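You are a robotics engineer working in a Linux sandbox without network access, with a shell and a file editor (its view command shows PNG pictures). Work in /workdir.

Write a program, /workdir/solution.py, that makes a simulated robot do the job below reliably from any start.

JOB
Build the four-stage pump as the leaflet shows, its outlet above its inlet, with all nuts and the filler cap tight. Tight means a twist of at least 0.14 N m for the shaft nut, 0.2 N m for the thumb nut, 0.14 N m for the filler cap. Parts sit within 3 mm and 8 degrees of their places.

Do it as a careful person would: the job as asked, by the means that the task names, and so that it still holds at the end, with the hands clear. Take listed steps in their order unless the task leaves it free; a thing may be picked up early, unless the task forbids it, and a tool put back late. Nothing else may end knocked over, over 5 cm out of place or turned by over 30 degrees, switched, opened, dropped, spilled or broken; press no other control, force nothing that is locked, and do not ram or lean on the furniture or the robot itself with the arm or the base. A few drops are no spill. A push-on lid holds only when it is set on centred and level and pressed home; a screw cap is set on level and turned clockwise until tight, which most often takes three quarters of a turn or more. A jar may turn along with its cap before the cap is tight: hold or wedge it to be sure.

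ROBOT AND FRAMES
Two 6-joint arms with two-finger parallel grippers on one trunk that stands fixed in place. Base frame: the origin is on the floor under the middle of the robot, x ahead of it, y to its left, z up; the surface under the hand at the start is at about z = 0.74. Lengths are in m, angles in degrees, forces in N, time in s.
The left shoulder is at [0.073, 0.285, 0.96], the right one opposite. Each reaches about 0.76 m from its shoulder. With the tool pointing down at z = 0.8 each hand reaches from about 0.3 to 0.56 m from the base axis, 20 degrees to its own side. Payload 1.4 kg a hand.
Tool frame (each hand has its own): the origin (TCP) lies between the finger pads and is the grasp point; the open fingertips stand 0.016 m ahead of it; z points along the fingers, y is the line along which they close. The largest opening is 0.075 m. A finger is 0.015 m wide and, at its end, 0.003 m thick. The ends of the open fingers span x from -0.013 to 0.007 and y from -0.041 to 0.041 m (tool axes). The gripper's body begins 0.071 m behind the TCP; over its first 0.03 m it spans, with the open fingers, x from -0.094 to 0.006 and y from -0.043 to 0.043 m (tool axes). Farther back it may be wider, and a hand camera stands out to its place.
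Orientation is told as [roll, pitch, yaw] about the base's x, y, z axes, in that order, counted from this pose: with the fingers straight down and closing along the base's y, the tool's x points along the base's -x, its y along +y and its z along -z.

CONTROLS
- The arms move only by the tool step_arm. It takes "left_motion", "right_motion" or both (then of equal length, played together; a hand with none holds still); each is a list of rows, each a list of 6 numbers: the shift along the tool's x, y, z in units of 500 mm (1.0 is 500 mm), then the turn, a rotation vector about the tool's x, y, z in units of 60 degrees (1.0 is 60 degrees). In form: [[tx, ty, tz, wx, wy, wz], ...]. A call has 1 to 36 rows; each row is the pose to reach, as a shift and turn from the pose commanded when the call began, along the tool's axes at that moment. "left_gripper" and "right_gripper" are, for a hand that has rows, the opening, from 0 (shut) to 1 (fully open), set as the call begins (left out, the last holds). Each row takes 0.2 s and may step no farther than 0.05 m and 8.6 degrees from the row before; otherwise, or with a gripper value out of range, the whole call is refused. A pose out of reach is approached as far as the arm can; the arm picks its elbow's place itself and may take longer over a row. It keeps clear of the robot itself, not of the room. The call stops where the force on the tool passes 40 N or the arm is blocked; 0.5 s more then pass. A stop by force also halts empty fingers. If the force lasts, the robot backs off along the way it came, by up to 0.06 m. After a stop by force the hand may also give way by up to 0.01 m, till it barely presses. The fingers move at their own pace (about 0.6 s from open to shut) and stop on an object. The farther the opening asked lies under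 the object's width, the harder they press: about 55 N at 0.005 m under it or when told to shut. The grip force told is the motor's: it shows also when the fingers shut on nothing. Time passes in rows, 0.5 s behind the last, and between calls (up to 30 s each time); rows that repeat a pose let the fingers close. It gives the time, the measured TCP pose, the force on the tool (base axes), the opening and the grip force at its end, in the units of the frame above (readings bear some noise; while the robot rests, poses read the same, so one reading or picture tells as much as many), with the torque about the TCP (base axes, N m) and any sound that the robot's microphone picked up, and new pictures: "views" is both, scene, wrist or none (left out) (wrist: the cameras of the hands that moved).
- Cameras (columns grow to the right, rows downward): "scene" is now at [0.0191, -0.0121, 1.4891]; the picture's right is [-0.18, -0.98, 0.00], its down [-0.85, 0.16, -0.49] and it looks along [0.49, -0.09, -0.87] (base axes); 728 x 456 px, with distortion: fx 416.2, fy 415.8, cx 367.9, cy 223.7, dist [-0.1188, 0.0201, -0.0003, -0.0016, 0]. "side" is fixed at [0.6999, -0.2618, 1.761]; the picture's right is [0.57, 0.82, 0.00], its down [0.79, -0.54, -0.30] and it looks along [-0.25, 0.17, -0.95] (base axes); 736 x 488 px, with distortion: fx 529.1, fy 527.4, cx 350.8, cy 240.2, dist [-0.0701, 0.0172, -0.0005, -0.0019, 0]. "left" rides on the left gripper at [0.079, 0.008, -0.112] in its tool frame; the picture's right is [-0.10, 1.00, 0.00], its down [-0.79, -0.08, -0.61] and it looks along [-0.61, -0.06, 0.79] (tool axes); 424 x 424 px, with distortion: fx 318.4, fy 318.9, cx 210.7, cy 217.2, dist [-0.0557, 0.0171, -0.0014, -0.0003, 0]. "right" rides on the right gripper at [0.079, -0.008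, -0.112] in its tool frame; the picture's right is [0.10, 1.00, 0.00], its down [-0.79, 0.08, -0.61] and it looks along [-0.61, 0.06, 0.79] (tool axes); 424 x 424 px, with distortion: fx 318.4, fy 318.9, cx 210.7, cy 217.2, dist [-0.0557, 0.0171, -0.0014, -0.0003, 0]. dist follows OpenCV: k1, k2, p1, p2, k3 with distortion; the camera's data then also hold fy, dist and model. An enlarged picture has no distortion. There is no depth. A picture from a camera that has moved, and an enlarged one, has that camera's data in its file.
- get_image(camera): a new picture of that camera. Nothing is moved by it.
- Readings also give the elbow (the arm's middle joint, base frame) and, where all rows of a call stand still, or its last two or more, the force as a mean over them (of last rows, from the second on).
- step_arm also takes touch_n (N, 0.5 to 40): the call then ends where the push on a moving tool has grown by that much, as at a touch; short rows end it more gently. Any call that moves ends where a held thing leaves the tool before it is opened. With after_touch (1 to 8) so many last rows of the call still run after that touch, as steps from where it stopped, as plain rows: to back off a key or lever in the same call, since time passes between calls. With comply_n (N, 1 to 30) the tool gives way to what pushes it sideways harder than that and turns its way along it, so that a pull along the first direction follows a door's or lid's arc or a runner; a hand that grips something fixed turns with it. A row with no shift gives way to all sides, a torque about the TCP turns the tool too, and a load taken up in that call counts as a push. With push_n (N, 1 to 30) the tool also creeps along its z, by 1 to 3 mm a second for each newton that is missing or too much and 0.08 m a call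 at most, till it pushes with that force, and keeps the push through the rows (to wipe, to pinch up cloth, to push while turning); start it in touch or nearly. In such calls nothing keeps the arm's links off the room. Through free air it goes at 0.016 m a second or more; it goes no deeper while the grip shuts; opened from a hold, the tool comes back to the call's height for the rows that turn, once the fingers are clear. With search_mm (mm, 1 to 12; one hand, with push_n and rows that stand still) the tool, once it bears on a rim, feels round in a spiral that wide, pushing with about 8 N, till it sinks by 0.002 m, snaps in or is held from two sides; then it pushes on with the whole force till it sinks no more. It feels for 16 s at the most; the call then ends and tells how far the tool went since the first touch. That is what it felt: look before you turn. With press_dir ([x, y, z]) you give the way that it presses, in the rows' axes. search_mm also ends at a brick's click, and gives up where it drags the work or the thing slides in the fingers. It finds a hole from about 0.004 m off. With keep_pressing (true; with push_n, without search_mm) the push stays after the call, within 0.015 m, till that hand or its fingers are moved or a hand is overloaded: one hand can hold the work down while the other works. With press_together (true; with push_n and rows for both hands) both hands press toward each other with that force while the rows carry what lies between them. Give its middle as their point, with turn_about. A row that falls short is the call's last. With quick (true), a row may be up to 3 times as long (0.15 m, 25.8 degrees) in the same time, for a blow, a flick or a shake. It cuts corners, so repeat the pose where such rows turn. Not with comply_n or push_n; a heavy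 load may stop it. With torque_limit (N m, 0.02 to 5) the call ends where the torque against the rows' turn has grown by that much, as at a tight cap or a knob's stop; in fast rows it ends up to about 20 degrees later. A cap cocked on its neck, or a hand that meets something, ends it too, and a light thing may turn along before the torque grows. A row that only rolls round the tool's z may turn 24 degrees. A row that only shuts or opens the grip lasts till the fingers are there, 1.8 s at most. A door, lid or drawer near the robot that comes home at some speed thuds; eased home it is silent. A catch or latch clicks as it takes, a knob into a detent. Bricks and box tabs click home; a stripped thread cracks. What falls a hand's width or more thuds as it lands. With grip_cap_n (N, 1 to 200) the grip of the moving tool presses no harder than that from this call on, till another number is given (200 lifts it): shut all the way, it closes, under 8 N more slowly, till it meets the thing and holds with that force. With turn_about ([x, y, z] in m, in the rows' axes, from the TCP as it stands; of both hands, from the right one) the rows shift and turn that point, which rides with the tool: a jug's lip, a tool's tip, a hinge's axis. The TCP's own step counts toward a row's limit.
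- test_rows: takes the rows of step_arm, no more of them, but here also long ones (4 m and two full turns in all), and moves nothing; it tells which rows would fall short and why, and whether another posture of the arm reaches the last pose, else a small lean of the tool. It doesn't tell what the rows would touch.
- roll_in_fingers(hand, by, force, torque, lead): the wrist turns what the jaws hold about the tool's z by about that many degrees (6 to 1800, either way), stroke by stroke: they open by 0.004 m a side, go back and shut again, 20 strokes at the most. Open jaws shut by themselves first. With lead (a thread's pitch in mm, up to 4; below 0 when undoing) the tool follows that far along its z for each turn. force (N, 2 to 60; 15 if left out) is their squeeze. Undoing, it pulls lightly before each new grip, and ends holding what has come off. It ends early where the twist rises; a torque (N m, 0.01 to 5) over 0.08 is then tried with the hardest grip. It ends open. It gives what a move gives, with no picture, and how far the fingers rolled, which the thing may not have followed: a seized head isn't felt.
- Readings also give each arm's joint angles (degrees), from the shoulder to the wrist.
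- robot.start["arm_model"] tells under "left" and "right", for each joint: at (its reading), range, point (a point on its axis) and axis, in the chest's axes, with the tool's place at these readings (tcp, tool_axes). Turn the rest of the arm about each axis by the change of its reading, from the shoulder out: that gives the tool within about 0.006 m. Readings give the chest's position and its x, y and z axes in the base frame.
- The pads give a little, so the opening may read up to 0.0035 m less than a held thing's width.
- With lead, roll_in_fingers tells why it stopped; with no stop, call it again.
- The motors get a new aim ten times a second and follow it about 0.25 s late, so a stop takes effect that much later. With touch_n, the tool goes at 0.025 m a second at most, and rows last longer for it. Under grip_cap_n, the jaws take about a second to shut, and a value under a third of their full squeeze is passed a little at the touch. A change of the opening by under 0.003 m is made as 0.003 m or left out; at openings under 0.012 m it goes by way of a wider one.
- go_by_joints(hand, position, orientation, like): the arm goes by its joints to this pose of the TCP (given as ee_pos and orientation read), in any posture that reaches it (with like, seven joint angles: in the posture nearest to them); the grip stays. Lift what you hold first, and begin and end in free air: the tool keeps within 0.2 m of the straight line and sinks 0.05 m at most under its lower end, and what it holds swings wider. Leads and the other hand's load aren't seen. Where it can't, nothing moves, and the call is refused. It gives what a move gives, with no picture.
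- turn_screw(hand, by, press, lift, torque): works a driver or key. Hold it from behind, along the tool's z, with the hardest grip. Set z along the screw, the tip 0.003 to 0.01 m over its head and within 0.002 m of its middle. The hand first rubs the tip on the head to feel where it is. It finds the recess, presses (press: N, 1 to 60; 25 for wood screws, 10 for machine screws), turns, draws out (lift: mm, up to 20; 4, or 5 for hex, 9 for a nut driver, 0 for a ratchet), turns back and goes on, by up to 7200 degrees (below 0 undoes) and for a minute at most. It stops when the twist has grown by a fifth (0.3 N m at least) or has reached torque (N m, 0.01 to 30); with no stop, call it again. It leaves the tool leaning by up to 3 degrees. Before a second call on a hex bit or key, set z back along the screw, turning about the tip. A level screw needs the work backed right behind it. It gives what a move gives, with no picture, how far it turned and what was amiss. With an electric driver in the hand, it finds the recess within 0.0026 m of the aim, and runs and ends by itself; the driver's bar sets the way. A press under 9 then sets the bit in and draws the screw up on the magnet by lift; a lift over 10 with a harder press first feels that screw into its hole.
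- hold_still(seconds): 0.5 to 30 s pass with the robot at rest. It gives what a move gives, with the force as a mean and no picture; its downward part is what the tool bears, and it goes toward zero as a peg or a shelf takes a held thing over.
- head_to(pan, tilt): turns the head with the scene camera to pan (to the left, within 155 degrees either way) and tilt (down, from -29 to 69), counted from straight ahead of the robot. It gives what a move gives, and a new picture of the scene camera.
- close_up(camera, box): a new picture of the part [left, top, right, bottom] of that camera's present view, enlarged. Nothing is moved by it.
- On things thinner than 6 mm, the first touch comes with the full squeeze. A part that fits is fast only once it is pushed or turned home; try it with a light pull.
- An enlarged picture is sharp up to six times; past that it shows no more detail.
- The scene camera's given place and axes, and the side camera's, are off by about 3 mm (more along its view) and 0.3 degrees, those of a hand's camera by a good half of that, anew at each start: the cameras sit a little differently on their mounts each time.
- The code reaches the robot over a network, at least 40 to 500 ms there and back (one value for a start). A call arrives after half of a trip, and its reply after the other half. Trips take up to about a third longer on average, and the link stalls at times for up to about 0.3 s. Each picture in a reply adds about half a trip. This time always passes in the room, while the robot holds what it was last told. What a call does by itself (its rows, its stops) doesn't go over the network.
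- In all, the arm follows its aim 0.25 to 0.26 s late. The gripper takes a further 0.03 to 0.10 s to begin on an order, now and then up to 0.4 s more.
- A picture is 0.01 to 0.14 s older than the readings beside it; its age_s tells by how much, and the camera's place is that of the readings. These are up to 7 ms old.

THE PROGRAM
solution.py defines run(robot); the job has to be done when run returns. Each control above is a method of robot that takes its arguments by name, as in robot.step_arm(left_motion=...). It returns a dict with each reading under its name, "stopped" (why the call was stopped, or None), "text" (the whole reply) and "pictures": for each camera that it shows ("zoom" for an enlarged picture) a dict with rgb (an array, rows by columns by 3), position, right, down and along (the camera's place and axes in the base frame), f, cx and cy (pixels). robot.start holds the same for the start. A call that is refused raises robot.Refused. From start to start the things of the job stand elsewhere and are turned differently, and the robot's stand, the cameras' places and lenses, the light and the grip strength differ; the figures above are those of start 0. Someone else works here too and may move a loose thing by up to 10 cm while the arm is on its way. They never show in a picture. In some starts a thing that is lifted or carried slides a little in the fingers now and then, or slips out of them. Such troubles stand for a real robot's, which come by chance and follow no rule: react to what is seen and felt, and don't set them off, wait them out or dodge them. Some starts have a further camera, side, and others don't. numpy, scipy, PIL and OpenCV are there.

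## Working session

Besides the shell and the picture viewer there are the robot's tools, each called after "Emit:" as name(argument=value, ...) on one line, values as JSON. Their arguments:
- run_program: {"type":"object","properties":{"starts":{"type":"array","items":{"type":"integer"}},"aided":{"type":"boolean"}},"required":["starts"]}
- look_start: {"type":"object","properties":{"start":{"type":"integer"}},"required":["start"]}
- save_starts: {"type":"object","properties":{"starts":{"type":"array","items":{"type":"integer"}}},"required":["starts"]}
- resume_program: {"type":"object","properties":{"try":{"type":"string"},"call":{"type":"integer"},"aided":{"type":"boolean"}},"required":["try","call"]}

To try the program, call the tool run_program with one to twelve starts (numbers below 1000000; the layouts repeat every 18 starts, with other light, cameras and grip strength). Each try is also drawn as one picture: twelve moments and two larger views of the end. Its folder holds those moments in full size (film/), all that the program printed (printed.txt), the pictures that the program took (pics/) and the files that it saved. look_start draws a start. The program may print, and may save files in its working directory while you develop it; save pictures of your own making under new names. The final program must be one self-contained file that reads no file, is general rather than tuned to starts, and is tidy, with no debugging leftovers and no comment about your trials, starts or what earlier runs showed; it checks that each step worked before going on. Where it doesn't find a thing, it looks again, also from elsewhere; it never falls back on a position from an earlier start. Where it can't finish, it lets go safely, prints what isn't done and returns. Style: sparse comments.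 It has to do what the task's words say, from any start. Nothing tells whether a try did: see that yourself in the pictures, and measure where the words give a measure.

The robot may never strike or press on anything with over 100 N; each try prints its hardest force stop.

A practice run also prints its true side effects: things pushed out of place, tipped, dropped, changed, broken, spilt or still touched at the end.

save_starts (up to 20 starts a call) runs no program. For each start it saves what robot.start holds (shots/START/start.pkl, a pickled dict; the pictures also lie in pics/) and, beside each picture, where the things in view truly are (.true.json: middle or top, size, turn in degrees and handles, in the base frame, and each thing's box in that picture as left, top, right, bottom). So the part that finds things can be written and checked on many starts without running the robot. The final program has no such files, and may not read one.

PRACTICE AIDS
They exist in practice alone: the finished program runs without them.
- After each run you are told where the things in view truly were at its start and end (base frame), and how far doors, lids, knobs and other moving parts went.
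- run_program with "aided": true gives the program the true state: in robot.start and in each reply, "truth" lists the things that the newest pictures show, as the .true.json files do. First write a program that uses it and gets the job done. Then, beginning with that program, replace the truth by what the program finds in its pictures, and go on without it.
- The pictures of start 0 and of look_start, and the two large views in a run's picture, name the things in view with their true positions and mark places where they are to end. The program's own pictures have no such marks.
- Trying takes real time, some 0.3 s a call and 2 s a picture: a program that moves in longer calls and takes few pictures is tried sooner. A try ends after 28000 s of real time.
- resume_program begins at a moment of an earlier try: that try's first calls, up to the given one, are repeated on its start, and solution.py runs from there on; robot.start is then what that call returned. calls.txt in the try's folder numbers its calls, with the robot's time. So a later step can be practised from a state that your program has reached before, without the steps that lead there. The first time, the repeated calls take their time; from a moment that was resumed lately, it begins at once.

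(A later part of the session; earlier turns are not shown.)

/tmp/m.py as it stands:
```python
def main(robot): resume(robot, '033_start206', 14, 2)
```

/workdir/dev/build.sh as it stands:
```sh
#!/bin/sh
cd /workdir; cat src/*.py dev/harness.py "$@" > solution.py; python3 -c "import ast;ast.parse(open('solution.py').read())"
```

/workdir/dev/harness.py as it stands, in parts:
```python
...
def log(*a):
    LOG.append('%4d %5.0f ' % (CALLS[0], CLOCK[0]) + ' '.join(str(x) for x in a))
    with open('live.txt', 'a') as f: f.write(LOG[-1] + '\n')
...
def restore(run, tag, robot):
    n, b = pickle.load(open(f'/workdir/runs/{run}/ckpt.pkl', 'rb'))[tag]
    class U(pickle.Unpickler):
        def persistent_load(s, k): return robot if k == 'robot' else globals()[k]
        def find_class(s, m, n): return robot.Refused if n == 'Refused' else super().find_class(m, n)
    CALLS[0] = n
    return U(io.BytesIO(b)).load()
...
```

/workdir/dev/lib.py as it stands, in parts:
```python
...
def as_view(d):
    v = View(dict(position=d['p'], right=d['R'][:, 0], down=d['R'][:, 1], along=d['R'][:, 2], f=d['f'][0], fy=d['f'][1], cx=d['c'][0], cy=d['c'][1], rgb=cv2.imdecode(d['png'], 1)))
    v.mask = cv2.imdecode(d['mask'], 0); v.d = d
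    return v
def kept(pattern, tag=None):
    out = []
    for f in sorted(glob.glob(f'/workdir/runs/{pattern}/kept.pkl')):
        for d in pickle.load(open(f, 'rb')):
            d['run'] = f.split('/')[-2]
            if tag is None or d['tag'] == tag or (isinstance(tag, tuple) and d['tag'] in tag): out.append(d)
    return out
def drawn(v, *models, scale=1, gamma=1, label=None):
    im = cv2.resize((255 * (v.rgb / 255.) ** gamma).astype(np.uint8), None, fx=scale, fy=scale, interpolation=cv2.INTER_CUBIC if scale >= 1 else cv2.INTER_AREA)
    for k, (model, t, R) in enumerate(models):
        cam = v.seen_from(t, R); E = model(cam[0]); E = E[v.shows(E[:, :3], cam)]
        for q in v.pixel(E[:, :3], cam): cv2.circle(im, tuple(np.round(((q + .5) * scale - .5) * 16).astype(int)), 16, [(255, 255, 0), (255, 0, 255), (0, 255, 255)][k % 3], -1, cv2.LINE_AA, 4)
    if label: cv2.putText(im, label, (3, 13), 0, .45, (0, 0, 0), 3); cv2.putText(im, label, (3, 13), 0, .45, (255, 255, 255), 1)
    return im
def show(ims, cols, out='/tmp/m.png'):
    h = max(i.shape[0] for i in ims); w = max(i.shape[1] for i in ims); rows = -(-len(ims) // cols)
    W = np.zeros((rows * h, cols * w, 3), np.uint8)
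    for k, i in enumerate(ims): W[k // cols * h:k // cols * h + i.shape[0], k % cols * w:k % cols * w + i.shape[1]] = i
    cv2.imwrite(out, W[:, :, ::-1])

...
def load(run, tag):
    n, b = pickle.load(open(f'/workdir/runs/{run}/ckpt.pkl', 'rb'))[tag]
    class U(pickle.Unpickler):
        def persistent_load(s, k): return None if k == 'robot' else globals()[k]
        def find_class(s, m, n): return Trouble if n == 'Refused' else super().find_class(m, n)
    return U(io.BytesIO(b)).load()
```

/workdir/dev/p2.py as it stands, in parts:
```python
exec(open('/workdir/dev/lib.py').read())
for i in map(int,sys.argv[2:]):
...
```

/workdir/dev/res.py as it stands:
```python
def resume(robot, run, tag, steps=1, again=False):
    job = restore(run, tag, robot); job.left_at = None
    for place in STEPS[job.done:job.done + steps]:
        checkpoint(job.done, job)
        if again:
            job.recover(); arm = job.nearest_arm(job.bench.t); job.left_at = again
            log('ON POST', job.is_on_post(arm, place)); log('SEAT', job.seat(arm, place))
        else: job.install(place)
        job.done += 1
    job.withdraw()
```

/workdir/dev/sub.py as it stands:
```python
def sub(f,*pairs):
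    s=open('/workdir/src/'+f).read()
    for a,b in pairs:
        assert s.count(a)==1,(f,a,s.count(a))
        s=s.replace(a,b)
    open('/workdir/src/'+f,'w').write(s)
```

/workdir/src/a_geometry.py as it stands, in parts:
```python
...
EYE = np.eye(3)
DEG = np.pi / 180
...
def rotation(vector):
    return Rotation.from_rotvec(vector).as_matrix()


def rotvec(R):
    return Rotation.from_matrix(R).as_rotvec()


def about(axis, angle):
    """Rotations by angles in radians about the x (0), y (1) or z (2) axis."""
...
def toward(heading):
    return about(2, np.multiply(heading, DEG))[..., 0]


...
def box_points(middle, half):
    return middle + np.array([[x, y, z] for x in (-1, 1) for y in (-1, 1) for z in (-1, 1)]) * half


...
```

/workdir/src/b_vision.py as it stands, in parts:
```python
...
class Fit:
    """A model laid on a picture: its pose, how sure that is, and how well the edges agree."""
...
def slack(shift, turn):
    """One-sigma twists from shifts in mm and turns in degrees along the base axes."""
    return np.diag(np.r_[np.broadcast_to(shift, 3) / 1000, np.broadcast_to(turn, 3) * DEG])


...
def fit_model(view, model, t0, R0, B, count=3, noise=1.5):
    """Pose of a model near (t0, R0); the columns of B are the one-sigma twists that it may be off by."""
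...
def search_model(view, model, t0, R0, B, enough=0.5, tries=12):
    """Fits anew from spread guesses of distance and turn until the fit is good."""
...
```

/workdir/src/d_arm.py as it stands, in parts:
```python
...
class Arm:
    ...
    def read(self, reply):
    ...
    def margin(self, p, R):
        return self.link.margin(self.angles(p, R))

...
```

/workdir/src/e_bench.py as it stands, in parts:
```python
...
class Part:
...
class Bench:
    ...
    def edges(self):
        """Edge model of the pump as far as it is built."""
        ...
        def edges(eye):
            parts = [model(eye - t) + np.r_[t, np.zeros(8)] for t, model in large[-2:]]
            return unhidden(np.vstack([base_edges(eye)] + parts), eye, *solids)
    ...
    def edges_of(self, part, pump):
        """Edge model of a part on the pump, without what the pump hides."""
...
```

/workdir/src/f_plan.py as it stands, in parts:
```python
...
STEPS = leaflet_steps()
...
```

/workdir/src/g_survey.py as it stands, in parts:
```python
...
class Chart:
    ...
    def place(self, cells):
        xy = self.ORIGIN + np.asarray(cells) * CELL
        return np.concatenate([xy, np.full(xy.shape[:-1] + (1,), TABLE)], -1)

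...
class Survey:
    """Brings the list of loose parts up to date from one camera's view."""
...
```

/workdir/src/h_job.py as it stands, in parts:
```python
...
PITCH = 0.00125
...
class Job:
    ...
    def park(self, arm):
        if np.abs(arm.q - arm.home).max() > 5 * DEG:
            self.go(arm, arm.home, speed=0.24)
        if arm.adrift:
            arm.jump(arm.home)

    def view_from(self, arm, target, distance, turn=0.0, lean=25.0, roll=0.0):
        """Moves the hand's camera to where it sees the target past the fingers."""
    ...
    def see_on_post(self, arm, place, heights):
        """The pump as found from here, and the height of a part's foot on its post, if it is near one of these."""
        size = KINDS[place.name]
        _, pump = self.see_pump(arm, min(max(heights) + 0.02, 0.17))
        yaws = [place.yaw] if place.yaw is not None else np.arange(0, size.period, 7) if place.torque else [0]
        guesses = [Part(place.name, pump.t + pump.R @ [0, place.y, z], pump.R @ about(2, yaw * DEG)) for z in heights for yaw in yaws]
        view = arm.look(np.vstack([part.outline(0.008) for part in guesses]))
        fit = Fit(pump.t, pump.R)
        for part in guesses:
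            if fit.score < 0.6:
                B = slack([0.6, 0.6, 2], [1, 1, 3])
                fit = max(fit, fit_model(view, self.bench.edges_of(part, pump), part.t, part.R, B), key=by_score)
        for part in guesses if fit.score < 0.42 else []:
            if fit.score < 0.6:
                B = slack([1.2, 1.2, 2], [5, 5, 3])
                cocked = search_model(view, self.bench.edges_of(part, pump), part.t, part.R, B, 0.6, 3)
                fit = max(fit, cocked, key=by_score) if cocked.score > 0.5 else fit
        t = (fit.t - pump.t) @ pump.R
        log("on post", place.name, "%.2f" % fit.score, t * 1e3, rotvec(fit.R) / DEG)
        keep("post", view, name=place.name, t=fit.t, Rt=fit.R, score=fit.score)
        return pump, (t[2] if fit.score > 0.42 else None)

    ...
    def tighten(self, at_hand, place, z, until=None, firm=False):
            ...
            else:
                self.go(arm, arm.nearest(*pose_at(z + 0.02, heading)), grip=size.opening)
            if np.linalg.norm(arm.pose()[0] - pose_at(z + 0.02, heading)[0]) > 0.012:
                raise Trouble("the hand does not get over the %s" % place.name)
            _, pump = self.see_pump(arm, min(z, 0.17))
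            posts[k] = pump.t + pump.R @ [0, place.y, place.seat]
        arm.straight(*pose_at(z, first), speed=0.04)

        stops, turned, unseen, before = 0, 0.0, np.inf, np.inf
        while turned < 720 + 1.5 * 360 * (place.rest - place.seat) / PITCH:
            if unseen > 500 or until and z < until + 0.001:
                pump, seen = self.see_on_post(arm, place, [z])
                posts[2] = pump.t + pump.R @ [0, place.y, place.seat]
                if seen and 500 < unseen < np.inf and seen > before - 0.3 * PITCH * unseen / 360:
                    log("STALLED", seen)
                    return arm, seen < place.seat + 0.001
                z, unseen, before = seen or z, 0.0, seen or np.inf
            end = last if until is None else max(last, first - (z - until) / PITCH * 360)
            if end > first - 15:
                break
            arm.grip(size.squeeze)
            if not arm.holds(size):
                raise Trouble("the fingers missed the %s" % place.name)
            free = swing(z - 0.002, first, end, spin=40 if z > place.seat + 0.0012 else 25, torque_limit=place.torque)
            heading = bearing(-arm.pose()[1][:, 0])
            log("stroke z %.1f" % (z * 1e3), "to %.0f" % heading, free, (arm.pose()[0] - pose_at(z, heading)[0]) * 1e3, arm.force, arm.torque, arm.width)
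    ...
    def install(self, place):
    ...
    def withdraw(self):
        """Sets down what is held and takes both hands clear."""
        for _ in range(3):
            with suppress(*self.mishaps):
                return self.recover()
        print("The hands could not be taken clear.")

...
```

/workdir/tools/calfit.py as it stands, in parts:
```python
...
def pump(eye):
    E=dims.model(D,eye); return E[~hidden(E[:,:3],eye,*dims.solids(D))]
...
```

Emit:
resume_program(try="033_start206", call=965)

```text
start 206: the program ran to its end; ended at 1747 s after 108 calls; force stops 0; side effects: none; picture: runs/034_start206/film.png
truly, at the start (base frame, m): shaft seal middle [0.527, -0.122, 0.749], turned -93.0 degrees; impeller middle [0.685, -0.139, 0.746], turned 148.0 degrees; shaft sleeve middle [0.523, -0.175, 0.75], turned -93.0 degrees; diffuser middle [0.659, 0.218, 0.754], turned -31.0 degrees; impeller middle [0.618, -0.243, 0.746], turned -174.0 degrees; shaft sleeve middle [0.52, -0.228, 0.75], turned -93.0 degrees; diffuser middle [0.429, 0.116, 0.754], turned -5.0 degrees; impeller middle [0.481, -0.027, 0.746], turned 123.0 degrees; shaft sleeve middle [0.517, -0.281, 0.75], turned -93.0 degrees; diffuser middle [0.573, 0.336, 0.754], turned -47.0 degrees; impeller middle [0.737, -0.278, 0.746], turned -41.0 degrees; outlet head middle [0.459, 0.295, 0.76], turned -73.0 degrees; rod collar middle [0.472, -0.119, 0.748], turned -93.0 degrees; rod collar middle [0.469, -0.172, 0.748], turned -93.0 degrees; shaft nut middle [0.514, -0.334, 0.751], turned -93.0 degrees; thumb nut middle [0.465, -0.225, 0.751], turned -93.0 degrees
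truly, at the end (base frame, m): shaft seal middle [0.59, 0.05, 0.791], turned -65.0 degrees; impeller middle [0.59, 0.05, 0.875], turned -157.0 degrees; shaft sleeve middle [0.59, 0.05, 0.863], turned -96.0 degrees; diffuser middle [0.59, 0.05, 0.854], turned -36.0 degrees; impeller middle [0.59, 0.05, 0.827], turned -94.0 degrees; shaft sleeve middle [0.59, 0.05, 0.815], turned -101.0 degrees; diffuser middle [0.59, 0.051, 0.806], turned 19.0 degrees; impeller middle [0.59, 0.05, 0.803], turned 145.0 degrees; shaft sleeve middle [0.59, 0.05, 0.839], turned -89.0 degrees; diffuser middle [0.59, 0.05, 0.83], turned -47.0 degrees; impeller middle [0.59, 0.05, 0.851], turned -35.0 degrees; diffuser middle [0.59, 0.051, 0.878], turned -133.0 degrees; outlet head middle [0.582, 0.05, 0.908], turned -90.0 degrees; rod collar middle [0.59, 0.1, 0.916], turned -48.0 degrees; rod collar middle [0.59, 0.001, 0.916], turned -89.0 degrees; shaft nut middle [0.59, 0.05, 0.888], turned -110.0 degrees

calls 1073 clock 1746 real 183 cpu 9
```

```bash
cd /workdir; grep -v "identify\| go \|tilt" runs/034_start206/log.txt | cut -c1-150; echo "def main(robot): resume(robot, '033_start215', 11, 1)" > /tmp/m.py; dev/build.sh dev/res.py /tmp/m.py
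```

```text
 965     0 CHECKPOINT 14 965
 974  1590 sight collar 0.90 [-5.65  0.48  6.9 ] [-0.41 -0.1   0.01]
 974  1590 plan collar left {'cost': 3.924, 'lean': 47.5, 'pick': -45.26, 'place': -5.26, 'lowest': 0.173}
 977  1594 sight collar 0.85 [-1.87 -0.78 -0.23] [-0.61 -0.21 -0.04]
 985  1607 gripped collar miss 1.3 width 16.7 [-0.22 -0.87  1.27] [ 0.4 -1.3  1. ]
 988  1613 held collar 0.75 [-0.89 -0.   -1.1 ] [ 0.71 -0.5  -0.79]
 989  1613 pump 0.65 [1.62 2.63 1.16] [-0.23  0.04  0.04]
 995  1624 lined up 2.5
 996  1624 held collar 0.80 [ 0.17 -0.02 -0.27] [ 0.01  0.08 -0.02]
 997  1624 pump 0.65 [1.63 2.5  1.12] [-0.21  0.02  0.03]
1003  1635 lined up 1.9
1004  1635 held collar 0.78 [ 0.11  0.03 -0.17] [-0.08  0.05  0.09]
1005  1635 pump 0.64 [1.68 1.61 1.24] [-0.17  0.03 -0.04]
1008  1641 lined up 0.8
1009  1642 lower 194.2 [ 2.73 -0.01  3.85] [ 1.6 -1.5  3.5]
1010  1644 pushed [ 2.52 -0.73  3.93] [ 1.  -0.4  1.1]
1013  1653 wiggled [-1.53 -0.19 -4.54] [ 2.7 -2.2  0. ]
1014  1654 lower 193.0 [-1.58 -0.85 -0.57] [ 3.2 -0.7 -0.9]
1015  1656 lower 187.2 [-1.08  0.77 -2.17] [-5.5  2.8 -0.5]
1016  1658 lower 183.0 [-1.61 -0.34 -1.32] [-0.2 -1.2  1. ]
1017  1659 lower 179.2 [-1.22  0.65 -3.65] [ 1.6 -1.2  0.6]
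1018  1661 lower 171.0 [-1.55 -0.43  3.85] [-0.9  0.2  3.6]
1021  1664 pump 0.63 [1.49 1.87 0.92] [-0.22  0.09 -0.  ]
1022  1664 on post collar 0.87 [  0.03  50.68 173.35] [-0.12 -0.38 -0.25]
1022  1664 CHECKPOINT 15 1022
1030  1676 sight collar 0.90 [-2.41  1.04  3.53] [-0.06 -0.03 -0.01]
1030  1676 plan collar right {'cost': 4.445, 'lean': 47.5, 'pick': 9.74, 'place': 14.74, 'lowest': 0.173}
1033  1680 sight collar 0.88 [-0.45 -0.49 -0.45] [-0.09 -0.1  -0.01]
1044  1698 gripped collar miss 0.5 width 16.7 [-0.31 -0.58 -0.01] [-1.4  1.   1.8]
1047  1703 held collar 0.74 [ 1.07  0.02 -0.37] [-0.    0.02  0.  ]
1048  1703 pump 0.63 [ 1.73 -0.24  0.69] [0.15 0.15 0.03]
1054  1714 lined up 0.9
1055  1714 held collar 0.76 [ 0.28 -0.03 -0.45] [ 0.04  0.14 -0.05]
1056  1714 pump 0.63 [1.77 0.31 0.66] [0.11 0.13 0.02]
1057  1717 lower 194.2 [-1.41  1.29  1.74] [4.  1.1 6.3]
1058  1718 lower 193.0 [-1.16  0.85  2.9 ] [-0.5 -0.9  3.1]
1059  1720 pushed [-0.72  0.01  2.75] [-2.5 -1.1  1.2]
1062  1730 wiggled [-1.95 -0.35 -7.32] [-1.5 -0.4 -0.5]
1063  1731 lower 187.2 [-1.   -0.19 -2.2 ] [-1.   0.5 -0.9]
1064  1733 lower 183.0 [-1.98 -1.09 -4.75] [9.  6.6 1.8]
1065  1734 lower 179.2 [-2.09  1.59 -0.33] [10.2  6.4  0.6]
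1066  1736 lower 171.0 [-0.99 -0.08  2.21] [0.6 1.3 4.2]
1069  1739 pump 0.62 [1.47 0.11 1.32] [ 0.18  0.06 -0.01]
1070  1739 on post collar 0.82 [ -0.31 -50.05 173.14] [ 0.26 -0.27 -0.28]
```

Emit:
resume_program(try="033_start215", call=554)

```text
start 215: the program ran to its end; ended at 1297 s after 261 calls; force stops 0; side effects: none; picture: runs/035_start215/film.png
truly, at the start (base frame, m): shaft seal middle [0.493, -0.044, 0.749], turned -97.0 degrees; impeller middle [0.686, 0.242, 0.746], turned 64.0 degrees; shaft sleeve middle [0.487, -0.096, 0.75], turned -97.0 degrees; diffuser middle [0.568, 0.287, 0.754], turned -155.0 degrees; impeller middle [0.623, -0.256, 0.746], turned -103.0 degrees; shaft sleeve middle [0.481, -0.149, 0.75], turned -97.0 degrees; diffuser middle [0.457, 0.368, 0.754], turned 43.0 degrees; impeller middle [0.611, -0.135, 0.746], turned 1.0 degrees; shaft sleeve middle [0.475, -0.202, 0.75], turned -97.0 degrees; diffuser middle [0.585, 0.414, 0.754], turned -35.0 degrees; impeller middle [0.757, -0.169, 0.746], turned 155.0 degrees; diffuser middle [0.653, -0.042, 0.754], turned -178.0 degrees; outlet head middle [0.416, 0.101, 0.76], turned -31.0 degrees; rod collar middle [0.439, -0.037, 0.748], turned -97.0 degrees; rod collar middle [0.433, -0.09, 0.748], turned -97.0 degrees; shaft nut middle [0.468, -0.254, 0.751], turned -97.0 degrees
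truly, at the end (base frame, m): shaft seal middle [0.591, 0.1, 0.791], turned -60.0 degrees; impeller middle [0.591, 0.099, 0.851], turned 90.0 degrees; shaft sleeve middle [0.591, 0.1, 0.815], turned -61.0 degrees; diffuser middle [0.591, 0.099, 0.83], turned -155.0 degrees; impeller middle [0.591, 0.1, 0.803], turned -30.0 degrees; shaft sleeve middle [0.591, 0.099, 0.839], turned -60.0 degrees; diffuser middle [0.591, 0.099, 0.806], turned 30.0 degrees; impeller middle [0.591, 0.099, 0.827], turned 30.0 degrees; shaft sleeve middle [0.591, 0.099, 0.863], turned -56.0 degrees; diffuser middle [0.591, 0.099, 0.854], turned -45.0 degrees; impeller middle [0.59, 0.099, 0.875], turned 155.0 degrees; diffuser middle [0.653, -0.042, 0.754], turned -178.0 degrees; outlet head middle [0.416, 0.101, 0.76], turned -31.0 degrees; rod collar middle [0.439, -0.037, 0.748], turned -97.0 degrees; rod collar middle [0.433, -0.09, 0.748], turned -97.0 degrees; shaft nut middle [0.59, 0.099, 0.888], turned -14.0 degrees
651 the shaft nut is not screwed home
calls 815 clock 1297 real 640 cpu 8
```

```bash
cd /workdir; grep -v "identify\| go \|tilt\|>>" runs/035_start215/log.txt | cut -c1-130 | sed -n 5,90p
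```

```text
 569   846 gripped shaft nut miss 0.5 width 17.8 [-1.75  0.41 -0.09] [-0.6  0.6  1.2]
 572   852 held shaft nut 0.64 [0.74 0.06 0.32] [ 0.26  3.33 -0.33]
 573   852 pump 0.64 [ 2.5  -1.51  0.66] [-0.08  0.1   0.13]
 579   863 lined up 1.2
 580   863 held shaft nut 0.52 [ 0.15 -0.1  -0.3 ] [ 0.01 -0.08  0.  ]
 581   863 pump 0.59 [ 2.07 -0.96  1.66] [-0.01  0.02  0.1 ]
 587   873 lined up 0.6
 588   873 held shaft nut 0.54 [-0.02 -0.12  0.08] [ 0.08  0.05 -0.07]
 589   873 pump 0.63 [0.98 0.31 1.51] [ 0.02 -0.02  0.12]
 590   875 lined up 0.7
 591   877 lower 148.0 [ 0.94 -0.01  1.52] [0.4 0.7 1.3]
 591   877 first turn 15 z 149.5
 595   883 pump 0.60 [ 2.2  -1.02  1.04] [-0.02 -0.    0.05]
 596   883 on post shaft nut 0.61 [ -0.66   0.38 149.47] [ 0.24  0.09 -0.41]
 596   883 strokes left 37.5 24.983546212751637 -30.016453787248363
 599   893 pump 0.62 [ 0.18 -1.82  1.04] [-0.07 -0.04 -0.13]
 601   896 pump 0.62 [ 0.47 -0.47  1.12] [-0.01  0.06  0.02]
 603   898 pump 0.22 [ 0.18 -0.02  1.26] [ 0.03 -0.01  0.11]
 605   900 pump 0.55 [4.02 1.04 4.41] [-0.19 -0.1   0.17]
 606   900 on post shaft nut 0.71 [ -1.52   1.41 146.56] [-0.03 -0.1  -1.54]
 608   905 stroke z 146.6 to -29 True [-0.15  1.16  4.49] [-5.6  2.   0.9] [-0.13 -0.1   0.03] 0.0182
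 612   913 stroke z 146.4 to -29 True [ 5.44 -0.27  3.84] [-14.5   3.8  -0.5] [-0.21 -0.2   0.12] 0.0178
 616   922 stroke z 146.2 to -30 True [ 4.59 -1.18  5.68] [-2.3  0.6 -0.2] [-0.06 -0.01  0.07] 0.0178
 620   930 stroke z 146.0 to -30 True [ 4.46 -0.74  5.59] [-2.3  0.6  0.2] [-0.02  0.16  0.08] 0.0178
 624   937 stroke z 145.8 to -30 True [ 4.81 -0.36  5.83] [-0.5 -0.1  1.3] [0.03 0.04 0.07] 0.0178
 628   946 stroke z 145.6 to -30 True [3.8  0.05 1.68] [-4.5  1.7  0.7] [-0.06 -0.07  0.08] 0.0178
 632   954 stroke z 145.4 to -30 True [ 3.12 -0.14  0.65] [-3.7  1.6  0.5] [-0.06 -0.07  0.05] 0.0182
 636   962 stroke z 145.2 to -30 True [ 4.26 -0.5   5.63] [ 3.7 -1.1  3.3] [-0.17  0.1   0.04] 0.0178
 640   971 stroke z 145.0 to -29 True [ 4.36 -1.29  7.66] [-4.8  2.  -0.5] [-0.18 -0.01  0.08] 0.0178
 644   980 stroke z 144.9 to -30 True [ 4.31 -0.45  1.3 ] [ 7.  -2.7  1.8] [-0.01  0.07  0.1 ] 0.0178
 647   983 pump 0.60 [0.   0.49 1.06] [-0.02  0.07  0.08]
 648   983 on post shaft nut 0.69 [  0.66  -0.64 148.78] [0.02 0.24 1.48]
 648   983 STALLED 0.14878388579835233
 650   987 pump 0.65 [1.37 0.91 1.15] [-0.05  0.06 -0.06]
 651   987 on post shaft nut 0.68 [ -0.17   0.24 147.72] [-0.17 -0.11 10.44]
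 651   987 TROUBLE the shaft nut is not screwed home
 651   987 CHECKPOINT t11.0 651
 657   999 pump 0.61 [0.7  0.82 0.47] [-0.09 -0.05  0.1 ]
 658   999 on post shaft nut 0.63 [ -0.18   0.24 147.32] [ 0.05 -0.11 -0.25]
 660  1001 pump 0.60 [0.43 0.47 0.1 ] [-0.06 -0.05  0.07]
 661  1001 on post shaft nut 0.64 [ -0.13   0.37 147.69] [ 0.09 -0.08  1.87]
 661  1001 strokes left 37.5 20.858546212751637 -25.891453787248363
 664  1010 pump 0.64 [ 0.44 -1.89  1.34] [-0.06 -0.03 -0.15]
 666  1013 pump 0.60 [ 0.64 -0.62  1.52] [-0.03  0.04  0.03]
 668  1015 pump 0.59 [1.45 0.32 1.35] [-0.06  0.14  0.17]
 670  1017 pump 0.59 [1.5  1.95 1.28] [-0.    0.11  0.17]
 671  1017 on post shaft nut 0.71 [ -0.36   0.21 147.97] [ 0.17  0.17 -2.28]
 673  1021 stroke z 148.0 to -25 True [1.47 0.36 1.8 ] [-2.2  1.2  0.5] [-0.17  0.03  0.08] 0.0178
 677  1029 stroke z 147.8 to -25 True [ 2.25  1.52 -0.3 ] [-12.3   4.8   1. ] [-0.11 -0.05  0.17] 0.0178
 681  1037 stroke z 147.6 to -26 True [2.03 0.35 0.37] [-1.3  0.5  0.5] [-0.14 -0.02  0.07] 0.0178
 685  1045 stroke z 147.5 to -26 True [2.22 0.33 0.8 ] [-5.2  1.2 -0.4] [-0.11 -0.09  0.08] 0.0178
 689  1053 stroke z 147.3 to -26 True [2.64 1.69 0.16] [-13.4   4.1   0.3] [-0.03  0.09  0.09] 0.0178
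 693  1061 stroke z 147.2 to -25 True [2.82 1.39 0.15] [ 9.3 -4.2  0.6] [-0.02  0.18  0.09] 0.0178
 697  1068 stroke z 147.0 to -26 True [ 1.99  0.65 -0.64] [-4.5  1.6  0.4] [-0.12 -0.14  0.06] 0.0178
 701  1075 stroke z 146.8 to -25 True [2.71 0.99 0.19] [-1.9 -0.1 -0.6] [-0.07  0.12  0.08] 0.0182
 705  1083 stroke z 146.7 to -26 True [ 1.22 -0.07  1.29] [-1.   0.7  1. ] [-0.09 -0.05  0.08] 0.0178
 709  1091 stroke z 146.5 to -25 True [1.71 0.82 0.53] [-4.6  1.3 -0.7] [-0.15 -0.14  0.05] 0.0182
 713  1099 stroke z 146.4 to -26 True [ 2.15 -0.34  1.84] [10.2 -3.4  3.8] [-0.05  0.11  0.01] 0.0178
 716  1102 pump 0.63 [1.06 0.77 1.33] [-0.02  0.18  0.15]
 717  1102 on post shaft nut 0.72 [ -0.21   0.14 146.13] [-0.    0.05 -4.24]
 719  1108 stroke z 146.1 to -25 True [3.06 1.89 1.14] [ 6.5 -3.4  1. ] [-0.07  0.03  0.11] 0.0182
 723  1116 stroke z 146.0 to -26 True [1.84 1.03 0.62] [-5.2  1.9  1.3] [-0.2  -0.14  0.07] 0.0178
 727  1124 stroke z 145.8 to -26 True [2.19 0.85 0.89] [-4.   1.8  0.3] [-0.08 -0.08  0.02] 0.0178
 731  1132 stroke z 145.6 to -25 True [2.16 0.57 1.03] [-2.2  0.6 -0.4] [-0.09 -0.03  0.05] 0.0178
 735  1140 stroke z 145.5 to -25 True [1.47 1.15 0.98] [-5.2  1.2 -0.1] [-0.11 -0.07  0.1 ] 0.0178
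 739  1147 stroke z 145.3 to -25 True [1.89 1.54 0.43] [ 0.6 -1.   1.2] [-0.09 -0.02  0.09] 0.0178
 743  1155 stroke z 145.2 to -25 True [2.25 1.46 0.1 ] [-14.6   4.8  -0.1] [-0.16 -0.2   0.12] 0.0178
 747  1163 stroke z 145.0 to -25 True [ 2.25  0.66 -0.76] [ 2.  -0.6  0.1] [-0.18 -0.13  0.08] 0.0182
 751  1170 stroke z 144.8 to -26 True [2.76 1.66 0.48] [-13.1   3.2   0.1] [0.02 0.12 0.16] 0.0178
 755  1178 stroke z 144.7 to -26 True [ 1.58  0.23 -0.68] [ 1.4 -0.8  1.6] [-0.09  0.    0.06] 0.0182
 759  1186 stroke z 144.5 to -25 True [2.42 1.61 1.05] [-5.5  0.9  1. ] [-0.05 -0.13  0.15] 0.0178
 762  1190 pump 0.60 [ 1.14 -0.02  2.54] [-0.09  0.34  0.04]
 763  1190 on post shaft nut 0.68 [ -0.09   0.11 142.84] [-0.15 -0.03 -2.65]
 765  1196 stroke z 142.8 to -26 True [2.58 1.26 2.09] [-10.4   2.8   1.5] [-0.15 -0.19  0.12] 0.0182
 769  1205 stroke z 142.7 to -26 True [2.23 0.36 0.77] [-5.6  1.8  0.6] [-0.16 -0.14  0.08] 0.0178
 773  1214 stroke z 142.5 to -26 True [2.33 1.49 2.1 ] [ 2.6 -1.   2.9] [-0.08  0.05  0.1 ] 0.0178
 777  1222 stroke z 142.4 to -26 True [1.63 1.51 1.58] [-3.2  1.3 -0.1] [-0.06  0.01  0.04] 0.0182
 781  1231 stroke z 142.2 to -26 True [1.94 0.54 1.3 ] [-3.7  1.1  0.5] [-0.18  0.03  0.08] 0.0178
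 785  1239 stroke z 142.0 to -26 True [ 1.89  0.47 -0.75] [ 1.2 -0.8  1.2] [-0.17  0.13  0.1 ] 0.0182
 789  1247 stroke z 142.0 to -26 True [ 2.31  0.75 -0.04] [-3.2  0.7  0.4] [-0.08  0.    0.06] 0.0178
 793  1256 stroke z 142.0 to -26 True [1.61 0.94 1.37] [-4.3  1.2  0.6] [-0.13 -0.1   0.05] 0.0182
 797  1265 stroke z 142.0 to -26 True [1.91 1.08 2.3 ] [-2.2  0.9 -0.9] [-0.02  0.04  0.05] 0.0178
 801  1274 stroke z 142.0 to -26 True [1.9  0.34 2.38] [-3.9  1.   0.8] [-0.16 -0.06  0.06] 0.0182
 805  1283 stroke z 142.0 to -25 True [2.16 0.55 1.33] [-3.6  1.6 -0.5] [-0.17 -0.1   0.03] 0.0178
 808  1286 pump 0.57 [1.12 0.22 1.35] [-0.04  0.16  0.17]
 809  1286 on post shaft nut 0.74 [ -0.33   0.01 142.39] [-0.15  0.   -1.04]
```

```bash
cd /workdir; grep -v "identify\| go \|tilt\|>>" runs/035_start215/log.txt | cut -c1-130 | tail -5; cat > /tmp/c2.py <<'E'
exec(open('/workdir/dev/lib.py').read())
job=load('035_start215','t11.0'); bench=job.bench; ims=[]
for d in kept('035_start215','pump'):
    if d['call'] in (599,601,603,605,647,668,762,808):
        v=as_view(d); ims.append(drawn(v,(bench.edges(),d['t'],d['Rt']),label='%d %.2f'%(d['call'],d['score'])))
show(ims,4)
E
python3 /tmp/c2.py
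```

```text
 808  1286 pump 0.57 [1.12 0.22 1.35] [-0.04  0.16  0.17]
 809  1286 on post shaft nut 0.74 [ -0.33   0.01 142.39] [-0.15  0.   -1.04]
 809  1286 STALLED 0.1423945110545188
 811  1291 pump 0.61 [1.47 0.67 1.17] [-0.07  0.02 -0.03]
 812  1291 on post shaft nut 0.74 [ -0.21   0.43 142.72] [ 0.06 -0.31 -0.49]
```

View /tmp/m.png

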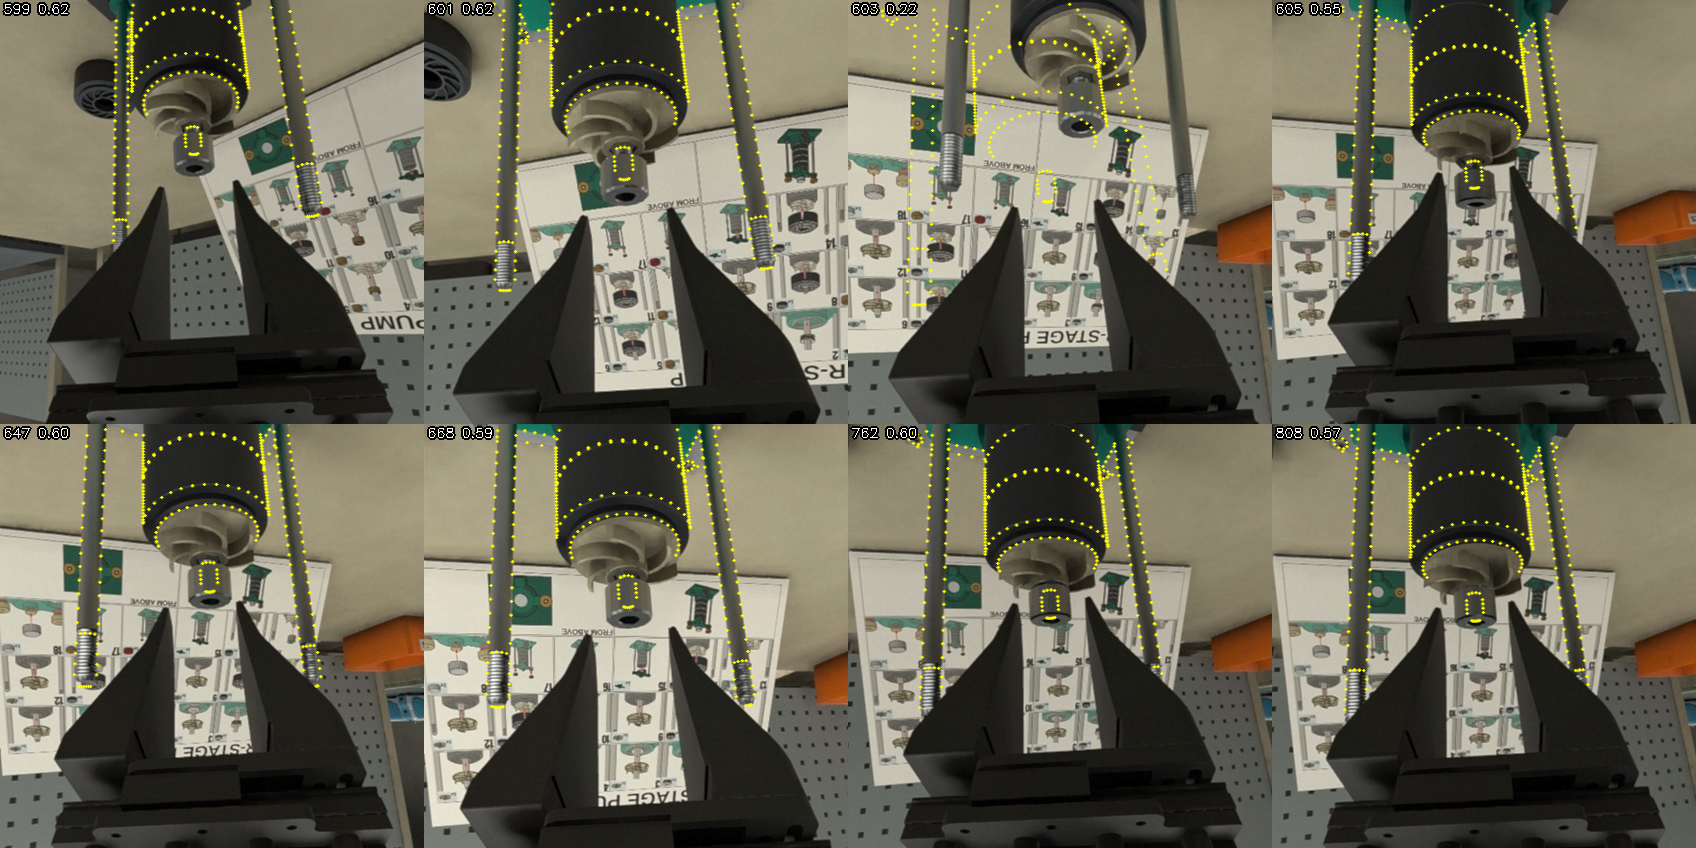

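```bash
cd /workdir; cat > /tmp/c3.py <<'E'
exec(open('/workdir/dev/lib.py').read())
np.set_printoptions(precision=1)
job=load('035_start215','t11.0'); arm=job.arms[0]
for r in pickle.load(open('/workdir/runs/035_start215/raw.pkl','rb')):
    if 597<=r[0]<=610:
        print(r[0],r[1],r[2].get('clock'),r[2].get('left_joint angles'),r[2].get('left_ee_pos'),r[2].get('left_orientation'),[np.array(v[0])*1e3 for v in r[3].values()])
for m in pickle.load(open('/workdir/runs/035_start215/moves.pkl','rb')):
    if 597<=m[0]<=610: print(m[0],m[4]/DEG,m[5]/DEG,m[6]/DEG,arm.link.margin(m[4]))
print(arm.link.limits.T/DEG)
E
python3 /tmp/c3.py
```

```text
597 step_arm 888.8 [-47.5, -17.6, 0.0, 119.1, 59.4, 84.2, -16.4] [0.2194, 0.4677, 0.9801] [0.1, -19.9, 30.1] []
598 step_arm 893.2 [18.8, 45.8, 0.0, 57.8, 42.1, 83.4, -7.8] [0.5863, 0.1066, 0.9213] [-1.2, -34.8, -28.3] []
599 close_up None None None None [array([477.6, 177.7, 968.3])]
600 step_arm 895.5 [23.0, 47.1, 0.0, 55.8, 43.8, 102.4, 17.2] [0.586, 0.102, 0.9201] [0.6, -35.2, -2.3] []
601 close_up None None None None [array([457.1, 114.9, 966.5])]
602 step_arm 897.7 [26.3, 66.5, 0.0, 18.6, 73.2, 118.7, 45.4] [0.5846, 0.0995, 0.9162] [3.5, -35.2, 23.7] []
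603 close_up None None None None [array([465.2,  50.1, 958.3])]
604 step_arm 900.0 [26.1, 59.3, 0.0, 36.2, 61.2, 118.3, 45.2] [0.5867, 0.0992, 0.9024] [1.8, -36.0, 24.5] []
605 close_up None None None None [array([466.8,  50.3, 947.1])]
606 close_up None None None None [array([467.8,  49.8, 948.8])]
607 step_arm 901.8 [26.0, 60.1, 0.0, 33.8, 62.7, 118.4, 45.2] [0.5878, 0.0993, 0.9067] [1.8, -36.1, 24.5] []
608 step_arm 905.0 [19.1, 46.1, 0.0, 61.6, 37.9, 84.0, -7.4] [0.5867, 0.105, 0.9028] [-0.9, -34.8, -28.1] []
609 step_arm 905.9 [19.0, 46.7, 0.0, 61.2, 38.0, 83.6, -7.9] [0.5874, 0.1048, 0.8993] [-1.0, -34.6, -28.6] []
610 step_arm 908.4 [25.9, 62.3, 0.0, 30.0, 63.9, 118.5, 45.0] [0.5931, 0.0994, 0.9052] [1.7, -36.5, 24.7] []
597 [-48.  -17.1  28.8 -30.8   6.1  16.9] [-48.1 -17.4  29.1 -30.6   6.3  17.2] [-47.8 -17.2  28.9 -30.8   6.1  16.8] 24.019718586096914
598 [-18.9  45.8 -31.8 -48.4  -6.8  -8. ] [-19.   46.2 -32.  -48.6  -6.5  -7.8] [-18.9  45.8 -32.1 -47.9  -6.6  -7.8] 8.858312097502127
600 [-23.   47.  -34.  -46.3  12.3  17.3] [-23.1  47.3 -34.2 -46.1  12.5  17.5] [-23.   47.1 -34.1 -46.2  12.4  17.2] 8.305862540603616
602 [-26.2  62.4 -64.4 -21.5  28.4  45.2] [-26.3  62.8 -64.6 -21.3  28.7  45.5] [-26.3  66.5 -71.4 -16.8  28.7  45.5] 0.7098713335644562
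604 [-26.2  59.3 -53.8 -29.   28.4  45.3] [-26.1  59.  -53.5 -29.2  28.2  45. ] [-26.1  59.3 -53.8 -28.8  28.3  45.2] 3.368160368229436
608 [-19.1  46.4 -27.3 -53.4  -6.7  -7.9] [-19.   46.7 -27.6 -53.2  -6.9  -8.1] [-19.1  46.1 -28.4 -52.1  -6.   -7.4] 9.972620301322312
610 [-25.9  61.4 -57.9 -27.   28.3  45. ] [-26.1  61.7 -58.2 -26.8  28.6  45.2] [-25.9  62.3 -60.  -26.1  28.5  45. ] 2.325813635469982
[[-172.8  -87.6  -88.  -172.6  -86.9 -116.8]
 [ 148.   118.    84.6   -6.    88.   118. ]]
```

```bash
cd /workdir; cat > /tmp/e.py <<'E'
exec(open('/workdir/dev/sub.py').read())
sub('h_job.py',
('''        stops, turned, unseen, before = 0, 0.0, np.inf, np.inf
''','''        stops, turned, unseen, sightings = 0, 0.0, np.inf, []
'''),
('''                posts[2] = pump.t + pump.R @ [0, place.y, place.seat]
                if seen and 500 < unseen < np.inf and seen > before - 0.3 * PITCH * unseen / 360:
                    log("STALLED", seen)
                    return arm, seen < place.seat + 0.001
                z, unseen, before = seen or z, 0.0, seen or np.inf
''','''                posts[2], unseen = (posts[2] + pump.t + pump.R @ [0, place.y, place.seat]) / 2, 0.0
                if seen:
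                    earlier = min([height for when, height in sightings if turned - when > 1000], default=np.inf)
                    if seen > earlier - 0.001:
                        # The nut no longer sinks, so the fingers are slipping round it.
                        log("STALLED", seen)
                        return arm, max(seen, earlier) < place.seat + 0.0013
                    sightings.append((turned, seen))
                    z = max(seen, z - 0.001)
'''))
E
python3 /tmp/e.py; echo "def main(robot): resume(robot, '033_start214', 't9.0', 1, 0.114)" > /tmp/m.py; dev/build.sh dev/res.py /tmp/m.py
```

```text
(no output)
```

Emit:
resume_program(try="033_start214", call=608)

```text
start 214: the program ran to its end; ended at 1302 s after 108 calls; force stops 0; side effects: none; picture: runs/036_start214/film.png
truly, at the start (base frame, m): shaft seal middle [0.382, -0.031, 0.749], turned -81.0 degrees; impeller middle [0.607, -0.016, 0.746], turned 177.0 degrees; shaft sleeve middle [0.39, -0.083, 0.75], turned -81.0 degrees; diffuser middle [0.35, 0.255, 0.754], turned -178.0 degrees; impeller middle [0.659, -0.195, 0.746], turned 52.0 degrees; shaft sleeve middle [0.398, -0.135, 0.75], turned -81.0 degrees; diffuser middle [0.316, 0.096, 0.754], turned -150.0 degrees; impeller middle [0.558, -0.18, 0.746], turned 73.0 degrees; shaft sleeve middle [0.406, -0.188, 0.75], turned -81.0 degrees; diffuser middle [0.596, 0.14, 0.754], turned 77.0 degrees; impeller middle [0.619, -0.109, 0.746], turned 93.0 degrees; diffuser middle [0.58, 0.47, 0.754], turned 68.0 degrees; outlet head middle [0.414, 0.38, 0.76], turned 152.0 degrees; rod collar middle [0.327, -0.039, 0.748], turned -81.0 degrees; rod collar middle [0.335, -0.091, 0.748], turned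 -81.0 degrees; shaft nut middle [0.414, -0.24, 0.751], turned -81.0 degrees
truly, at the end (base frame, m): shaft seal middle [0.491, 0.15, 0.791], turned -46.0 degrees; impeller middle [0.491, 0.15, 0.803], turned 150.0 degrees; shaft sleeve middle [0.491, 0.15, 0.815], turned -30.0 degrees; diffuser middle [0.491, 0.149, 0.854], turned 126.0 degrees; impeller middle [0.659, -0.195, 0.746], turned 52.0 degrees; shaft sleeve middle [0.491, 0.149, 0.839], turned -32.0 degrees; diffuser middle [0.491, 0.15, 0.83], turned -103.0 degrees; impeller middle [0.491, 0.15, 0.827], turned 30.0 degrees; shaft sleeve middle [0.491, 0.149, 0.863], turned -29.0 degrees; diffuser middle [0.596, 0.14, 0.754], turned 77.0 degrees; impeller middle [0.491, 0.15, 0.851], turned 90.0 degrees; diffuser middle [0.491, 0.149, 0.806], turned 62.0 degrees; outlet head middle [0.414, 0.38, 0.76], turned 152.0 degrees; rod collar middle [0.327, -0.039, 0.748], turned -81.0 degrees; rod collar middle [0.335, -0.091, 0.748], turned -81.0 degrees; shaft nut middle [0.414, -0.24, 0.751], turned -81.0 degrees

calls 716 clock 1302 real 136 cpu 47
```

```bash
cd /workdir; grep -v "identify\| go \|tilt\|>>" runs/036_start214/log.txt | cut -c1-130 | grep -v " pump "
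```

```text
 608     0 CHECKPOINT 9 608
 620  1134 on post diffuser 0.34 [ -0.01   0.14 107.66] [ 0.31 -0.73  0.22]
 622  1134 on post diffuser 0.32 [  0.02  -0.03 112.95] [1.37 0.19 0.21]
 625  1141 on post diffuser 0.32 [  0.    -0.03 100.66] [-0.    0.69  0.37]
 627  1141 on post diffuser 0.27 [ -0.29  -0.9  110.79] [1.25 0.38 0.25]
 710  1292 ON POST True
 713  1295 on post diffuser 0.66 [  0.24  -0.08 101.51] [0.15 0.4  0.3 ]
 713  1295 SEAT 0.10150642950057619
```

```bash
cd /workdir; cat > /tmp/e.py <<'E'
exec(open('/workdir/dev/sub.py').read())
sub('h_job.py',
('''        for part in guesses:
            if fit.score < 0.6:
                B = slack([0.6, 0.6, 2], [1, 1, 3])
                fit = max(fit, fit_model(view, self.bench.edges_of(part, pump), part.t, part.R, B), key=by_score)
        for part in guesses if fit.score < 0.42 else []:
            if fit.score < 0.6:
                B = slack([1.2, 1.2, 2], [5, 5, 3])
                cocked = search_model(view, self.bench.edges_of(part, pump), part.t, part.R, B, 0.6, 3)
                fit = max(fit, cocked, key=by_score) if cocked.score > 0.5 else fit
''','''        for part in guesses:
            if fit.score < 0.6:
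                B = slack([0.6, 0.6, 2], [1, 1, 3])
                fit = max(fit, fit_model(view, self.bench.edges_of(part, pump), part.t, part.R, B), key=by_score)
        for part in guesses if fit.score < 0.42 and not place.torque else []:
            for cock in rotation(8 * DEG * toward(np.arange(0, 360, 60))) if fit.score < 0.6 else []:
                cocked = fit_model(view, self.bench.edges_of(part, pump), part.t, cock @ part.R, slack([1, 1, 2], 3), 1)
                fit = max(fit, cocked, key=by_score) if cocked.score > 0.52 else fit
'''))
E
python3 /tmp/e.py; cat > /tmp/c1.py <<'E'
exec(open('/workdir/dev/lib.py').read())
np.set_printoptions(precision=1)
def test(run,tag,a,b,name,zs,y=0,yaw=0):
    job=load(run,tag); bench=job.bench
    K=[d for d in kept(run,('post','pump')) if a<=d['call']<=b]
    for k,d in enumerate(K):
        if d['tag']!='post': continue
        pump=Fit(K[k-1]['t'],K[k-1]['Rt']); v=as_view(d); best=Fit(pump.t,EYE); t0=time.time()
        for z in zs:
            part=Part(name,pump.t+pump.R@[0,y,z],pump.R@about(2,yaw*DEG))
            for cock in rotation(8 * DEG * toward(np.arange(0, 360, 60))):
                best=max(best,fit_model(v,bench.edges_of(part,pump),part.t,cock@part.R,slack([1,1,2],3),1),key=by_score)
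        print(run,name,d['call'],'%.2f'%d['score'],'%.2f'%best.score,(best.t-pump.t)@pump.R*1e3,rotvec(best.R)/DEG,'%.1fs'%(time.time()-t0))
test('036_start214',9,617,628,'diffuser',(.101,.106,.111))
test('033_start214',9,598,608,'diffuser',(.101,.106,.111))
ck=lambda r,t:pickle.load(open(f'/workdir/runs/{r}/ckpt.pkl','rb'))[t][0]
for s,name in ((6,'diffuser'),(7,'impeller'),(8,'sleeve'),(12,'diffuser'),(13,'head')):
    c=ck('033_start198',s); pl=STEPS[s]
    test('033_start198',s,c-2,c,name,pl.seat+np.arange(3)*.005,0,pl.yaw or 0)
E
python3 /tmp/c1.py
```

```text
036_start214 diffuser 620 0.34 0.67 [  0.2   0.3 107.9] [7.2 7.4 0. ] 0.4s
036_start214 diffuser 622 0.32 0.65 [  0.3   0.3 107.9] [7.2 7.4 0.1] 0.4s
036_start214 diffuser 625 0.32 0.69 [  0.1   0.5 107.7] [7.1 7.4 0.2] 0.4s
036_start214 diffuser 627 0.27 0.69 [  0.3   0.4 107.7] [7.  7.4 0.2] 0.4s
033_start214 diffuser 601 0.34 0.67 [  0.2   0.3 107.9] [7.2 7.4 0.1] 0.4s
033_start214 diffuser 603 0.31 0.64 [  0.3   0.2 107.8] [7.1 7.4 0.1] 0.4s
033_start214 diffuser 606 0.29 0.72 [  0.2   0.5 107.6] [7.  7.4 0.2] 0.4s
033_start214 diffuser 608 0.28 0.70 [  0.4   0.4 107.6] [7.  7.4 0.2] 0.4s
033_start198 diffuser 328 0.72 0.18 [-0.6  1.6 75.9] [-0.4  7.2  0.3] 0.3s
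033_start198 impeller 377 0.69 0.23 [ -1.    0.1 100.9] [ 3.3  2.9 27.1] 0.5s
033_start198 sleeve 413 0.61 0.19 [  2.2  -3.1 134.1] [-0.8  9.1 -0.3] 0.3s
033_start198 diffuser 691 0.70 0.17 [ -0.4   0.4 136.5] [ 6.5 -7.3  0. ] 0.4s
033_start198 head 747 0.67 0.15 [ -0.   -0.2 158. ] [ 6.5 -5.2 -0.1] 0.5s
```

```bash
cd /workdir; cat > /tmp/m.py <<'E'
def main(robot):
    job = restore('033_start213', 12, robot); job.left_at = None; bench = job.bench
    for arm in job.arms: job.park(arm)
    keepl = list(bench.loose)
    for x, y in ((0.13, 0.03), (0, 0.16), (-0.12, 0.03)):
        for arm in job.arms:
            bench.loose = list(keepl); spot = bench.t + [x, y * arm.side, 0]
            job.view_from(arm, spot, 0.3); Survey(bench, arm, box_points(spot, [0.18, 0.2, 0])); job.park(arm)
            log('LOOSE', arm.hand, x, y, [(p.name, np.round(p.t, 3).tolist()) for p in bench.loose if p not in keepl], 'lost', [p.name for p in keepl if p not in bench.loose])
    bench.loose = keepl
    job.install(STEPS[12]); job.withdraw()
E
dev/build.sh dev/res.py /tmp/m.py
```

```text
(no output)
```

Emit:
resume_program(try="033_start213", call=699)

```text
start 213: the program ran to its end; ended at 1189 s after 79 calls; force stops 0; side effects: none; picture: runs/037_start213/film.png
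truly, at the start (base frame, m): shaft seal middle [0.397, -0.11, 0.749], turned -98.0 degrees; impeller middle [0.619, -0.091, 0.746], turned -81.0 degrees; shaft sleeve middle [0.39, -0.163, 0.75], turned -98.0 degrees; diffuser middle [0.638, 0.387, 0.754], turned -55.0 degrees; impeller middle [0.536, 0.203, 0.746], turned -88.0 degrees; shaft sleeve middle [0.382, -0.215, 0.75], turned -98.0 degrees; diffuser middle [0.347, 0.113, 0.754], turned -4.0 degrees; impeller middle [0.583, -0.298, 0.746], turned -113.0 degrees; shaft sleeve middle [0.375, -0.268, 0.75], turned -98.0 degrees; diffuser middle [0.572, 0.283, 0.754], turned 153.0 degrees; impeller middle [0.607, -0.211, 0.746], turned -12.0 degrees; diffuser middle [0.608, 0.006, 0.754], turned -16.0 degrees; outlet head middle [0.394, 0.245, 0.76], turned 144.0 degrees; rod collar middle [0.342, -0.103, 0.748], turned -98.0 degrees; rod collar middle [0.335, -0.156, 0.748], turned -98.0 degrees; shaft nut middle [0.368, -0.321, 0.751], turned -98.0 degrees
truly, at the end (base frame, m): shaft seal middle [0.491, 0.049, 0.791], turned -48.0 degrees; impeller middle [0.491, 0.05, 0.851], turned -92.0 degrees; shaft sleeve middle [0.491, 0.05, 0.815], turned -43.0 degrees; diffuser middle [0.491, 0.05, 0.806], turned -66.0 degrees; impeller middle [0.491, 0.05, 0.803], turned -151.0 degrees; shaft sleeve middle [0.491, 0.05, 0.863], turned -101.0 degrees; diffuser middle [0.491, 0.049, 0.854], turned -29.0 degrees; impeller middle [0.49, 0.05, 0.875], turned -98.0 degrees; shaft sleeve middle [0.491, 0.049, 0.839], turned -93.0 degrees; diffuser middle [0.492, 0.05, 0.83], turned 168.0 degrees; impeller middle [0.49, 0.05, 0.827], turned -32.0 degrees; diffuser middle [0.491, 0.049, 0.878], turned -51.0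 degrees; outlet head middle [0.394, 0.245, 0.76], turned 144.0 degrees; rod collar middle [0.342, -0.103, 0.748], turned -98.0 degrees; rod collar middle [0.335, -0.155, 0.748], turned -98.0 degrees; shaft nut middle [0.49, 0.05, 0.888], turned -116.0 degrees

calls 778 clock 1189 real 72 cpu 9
```

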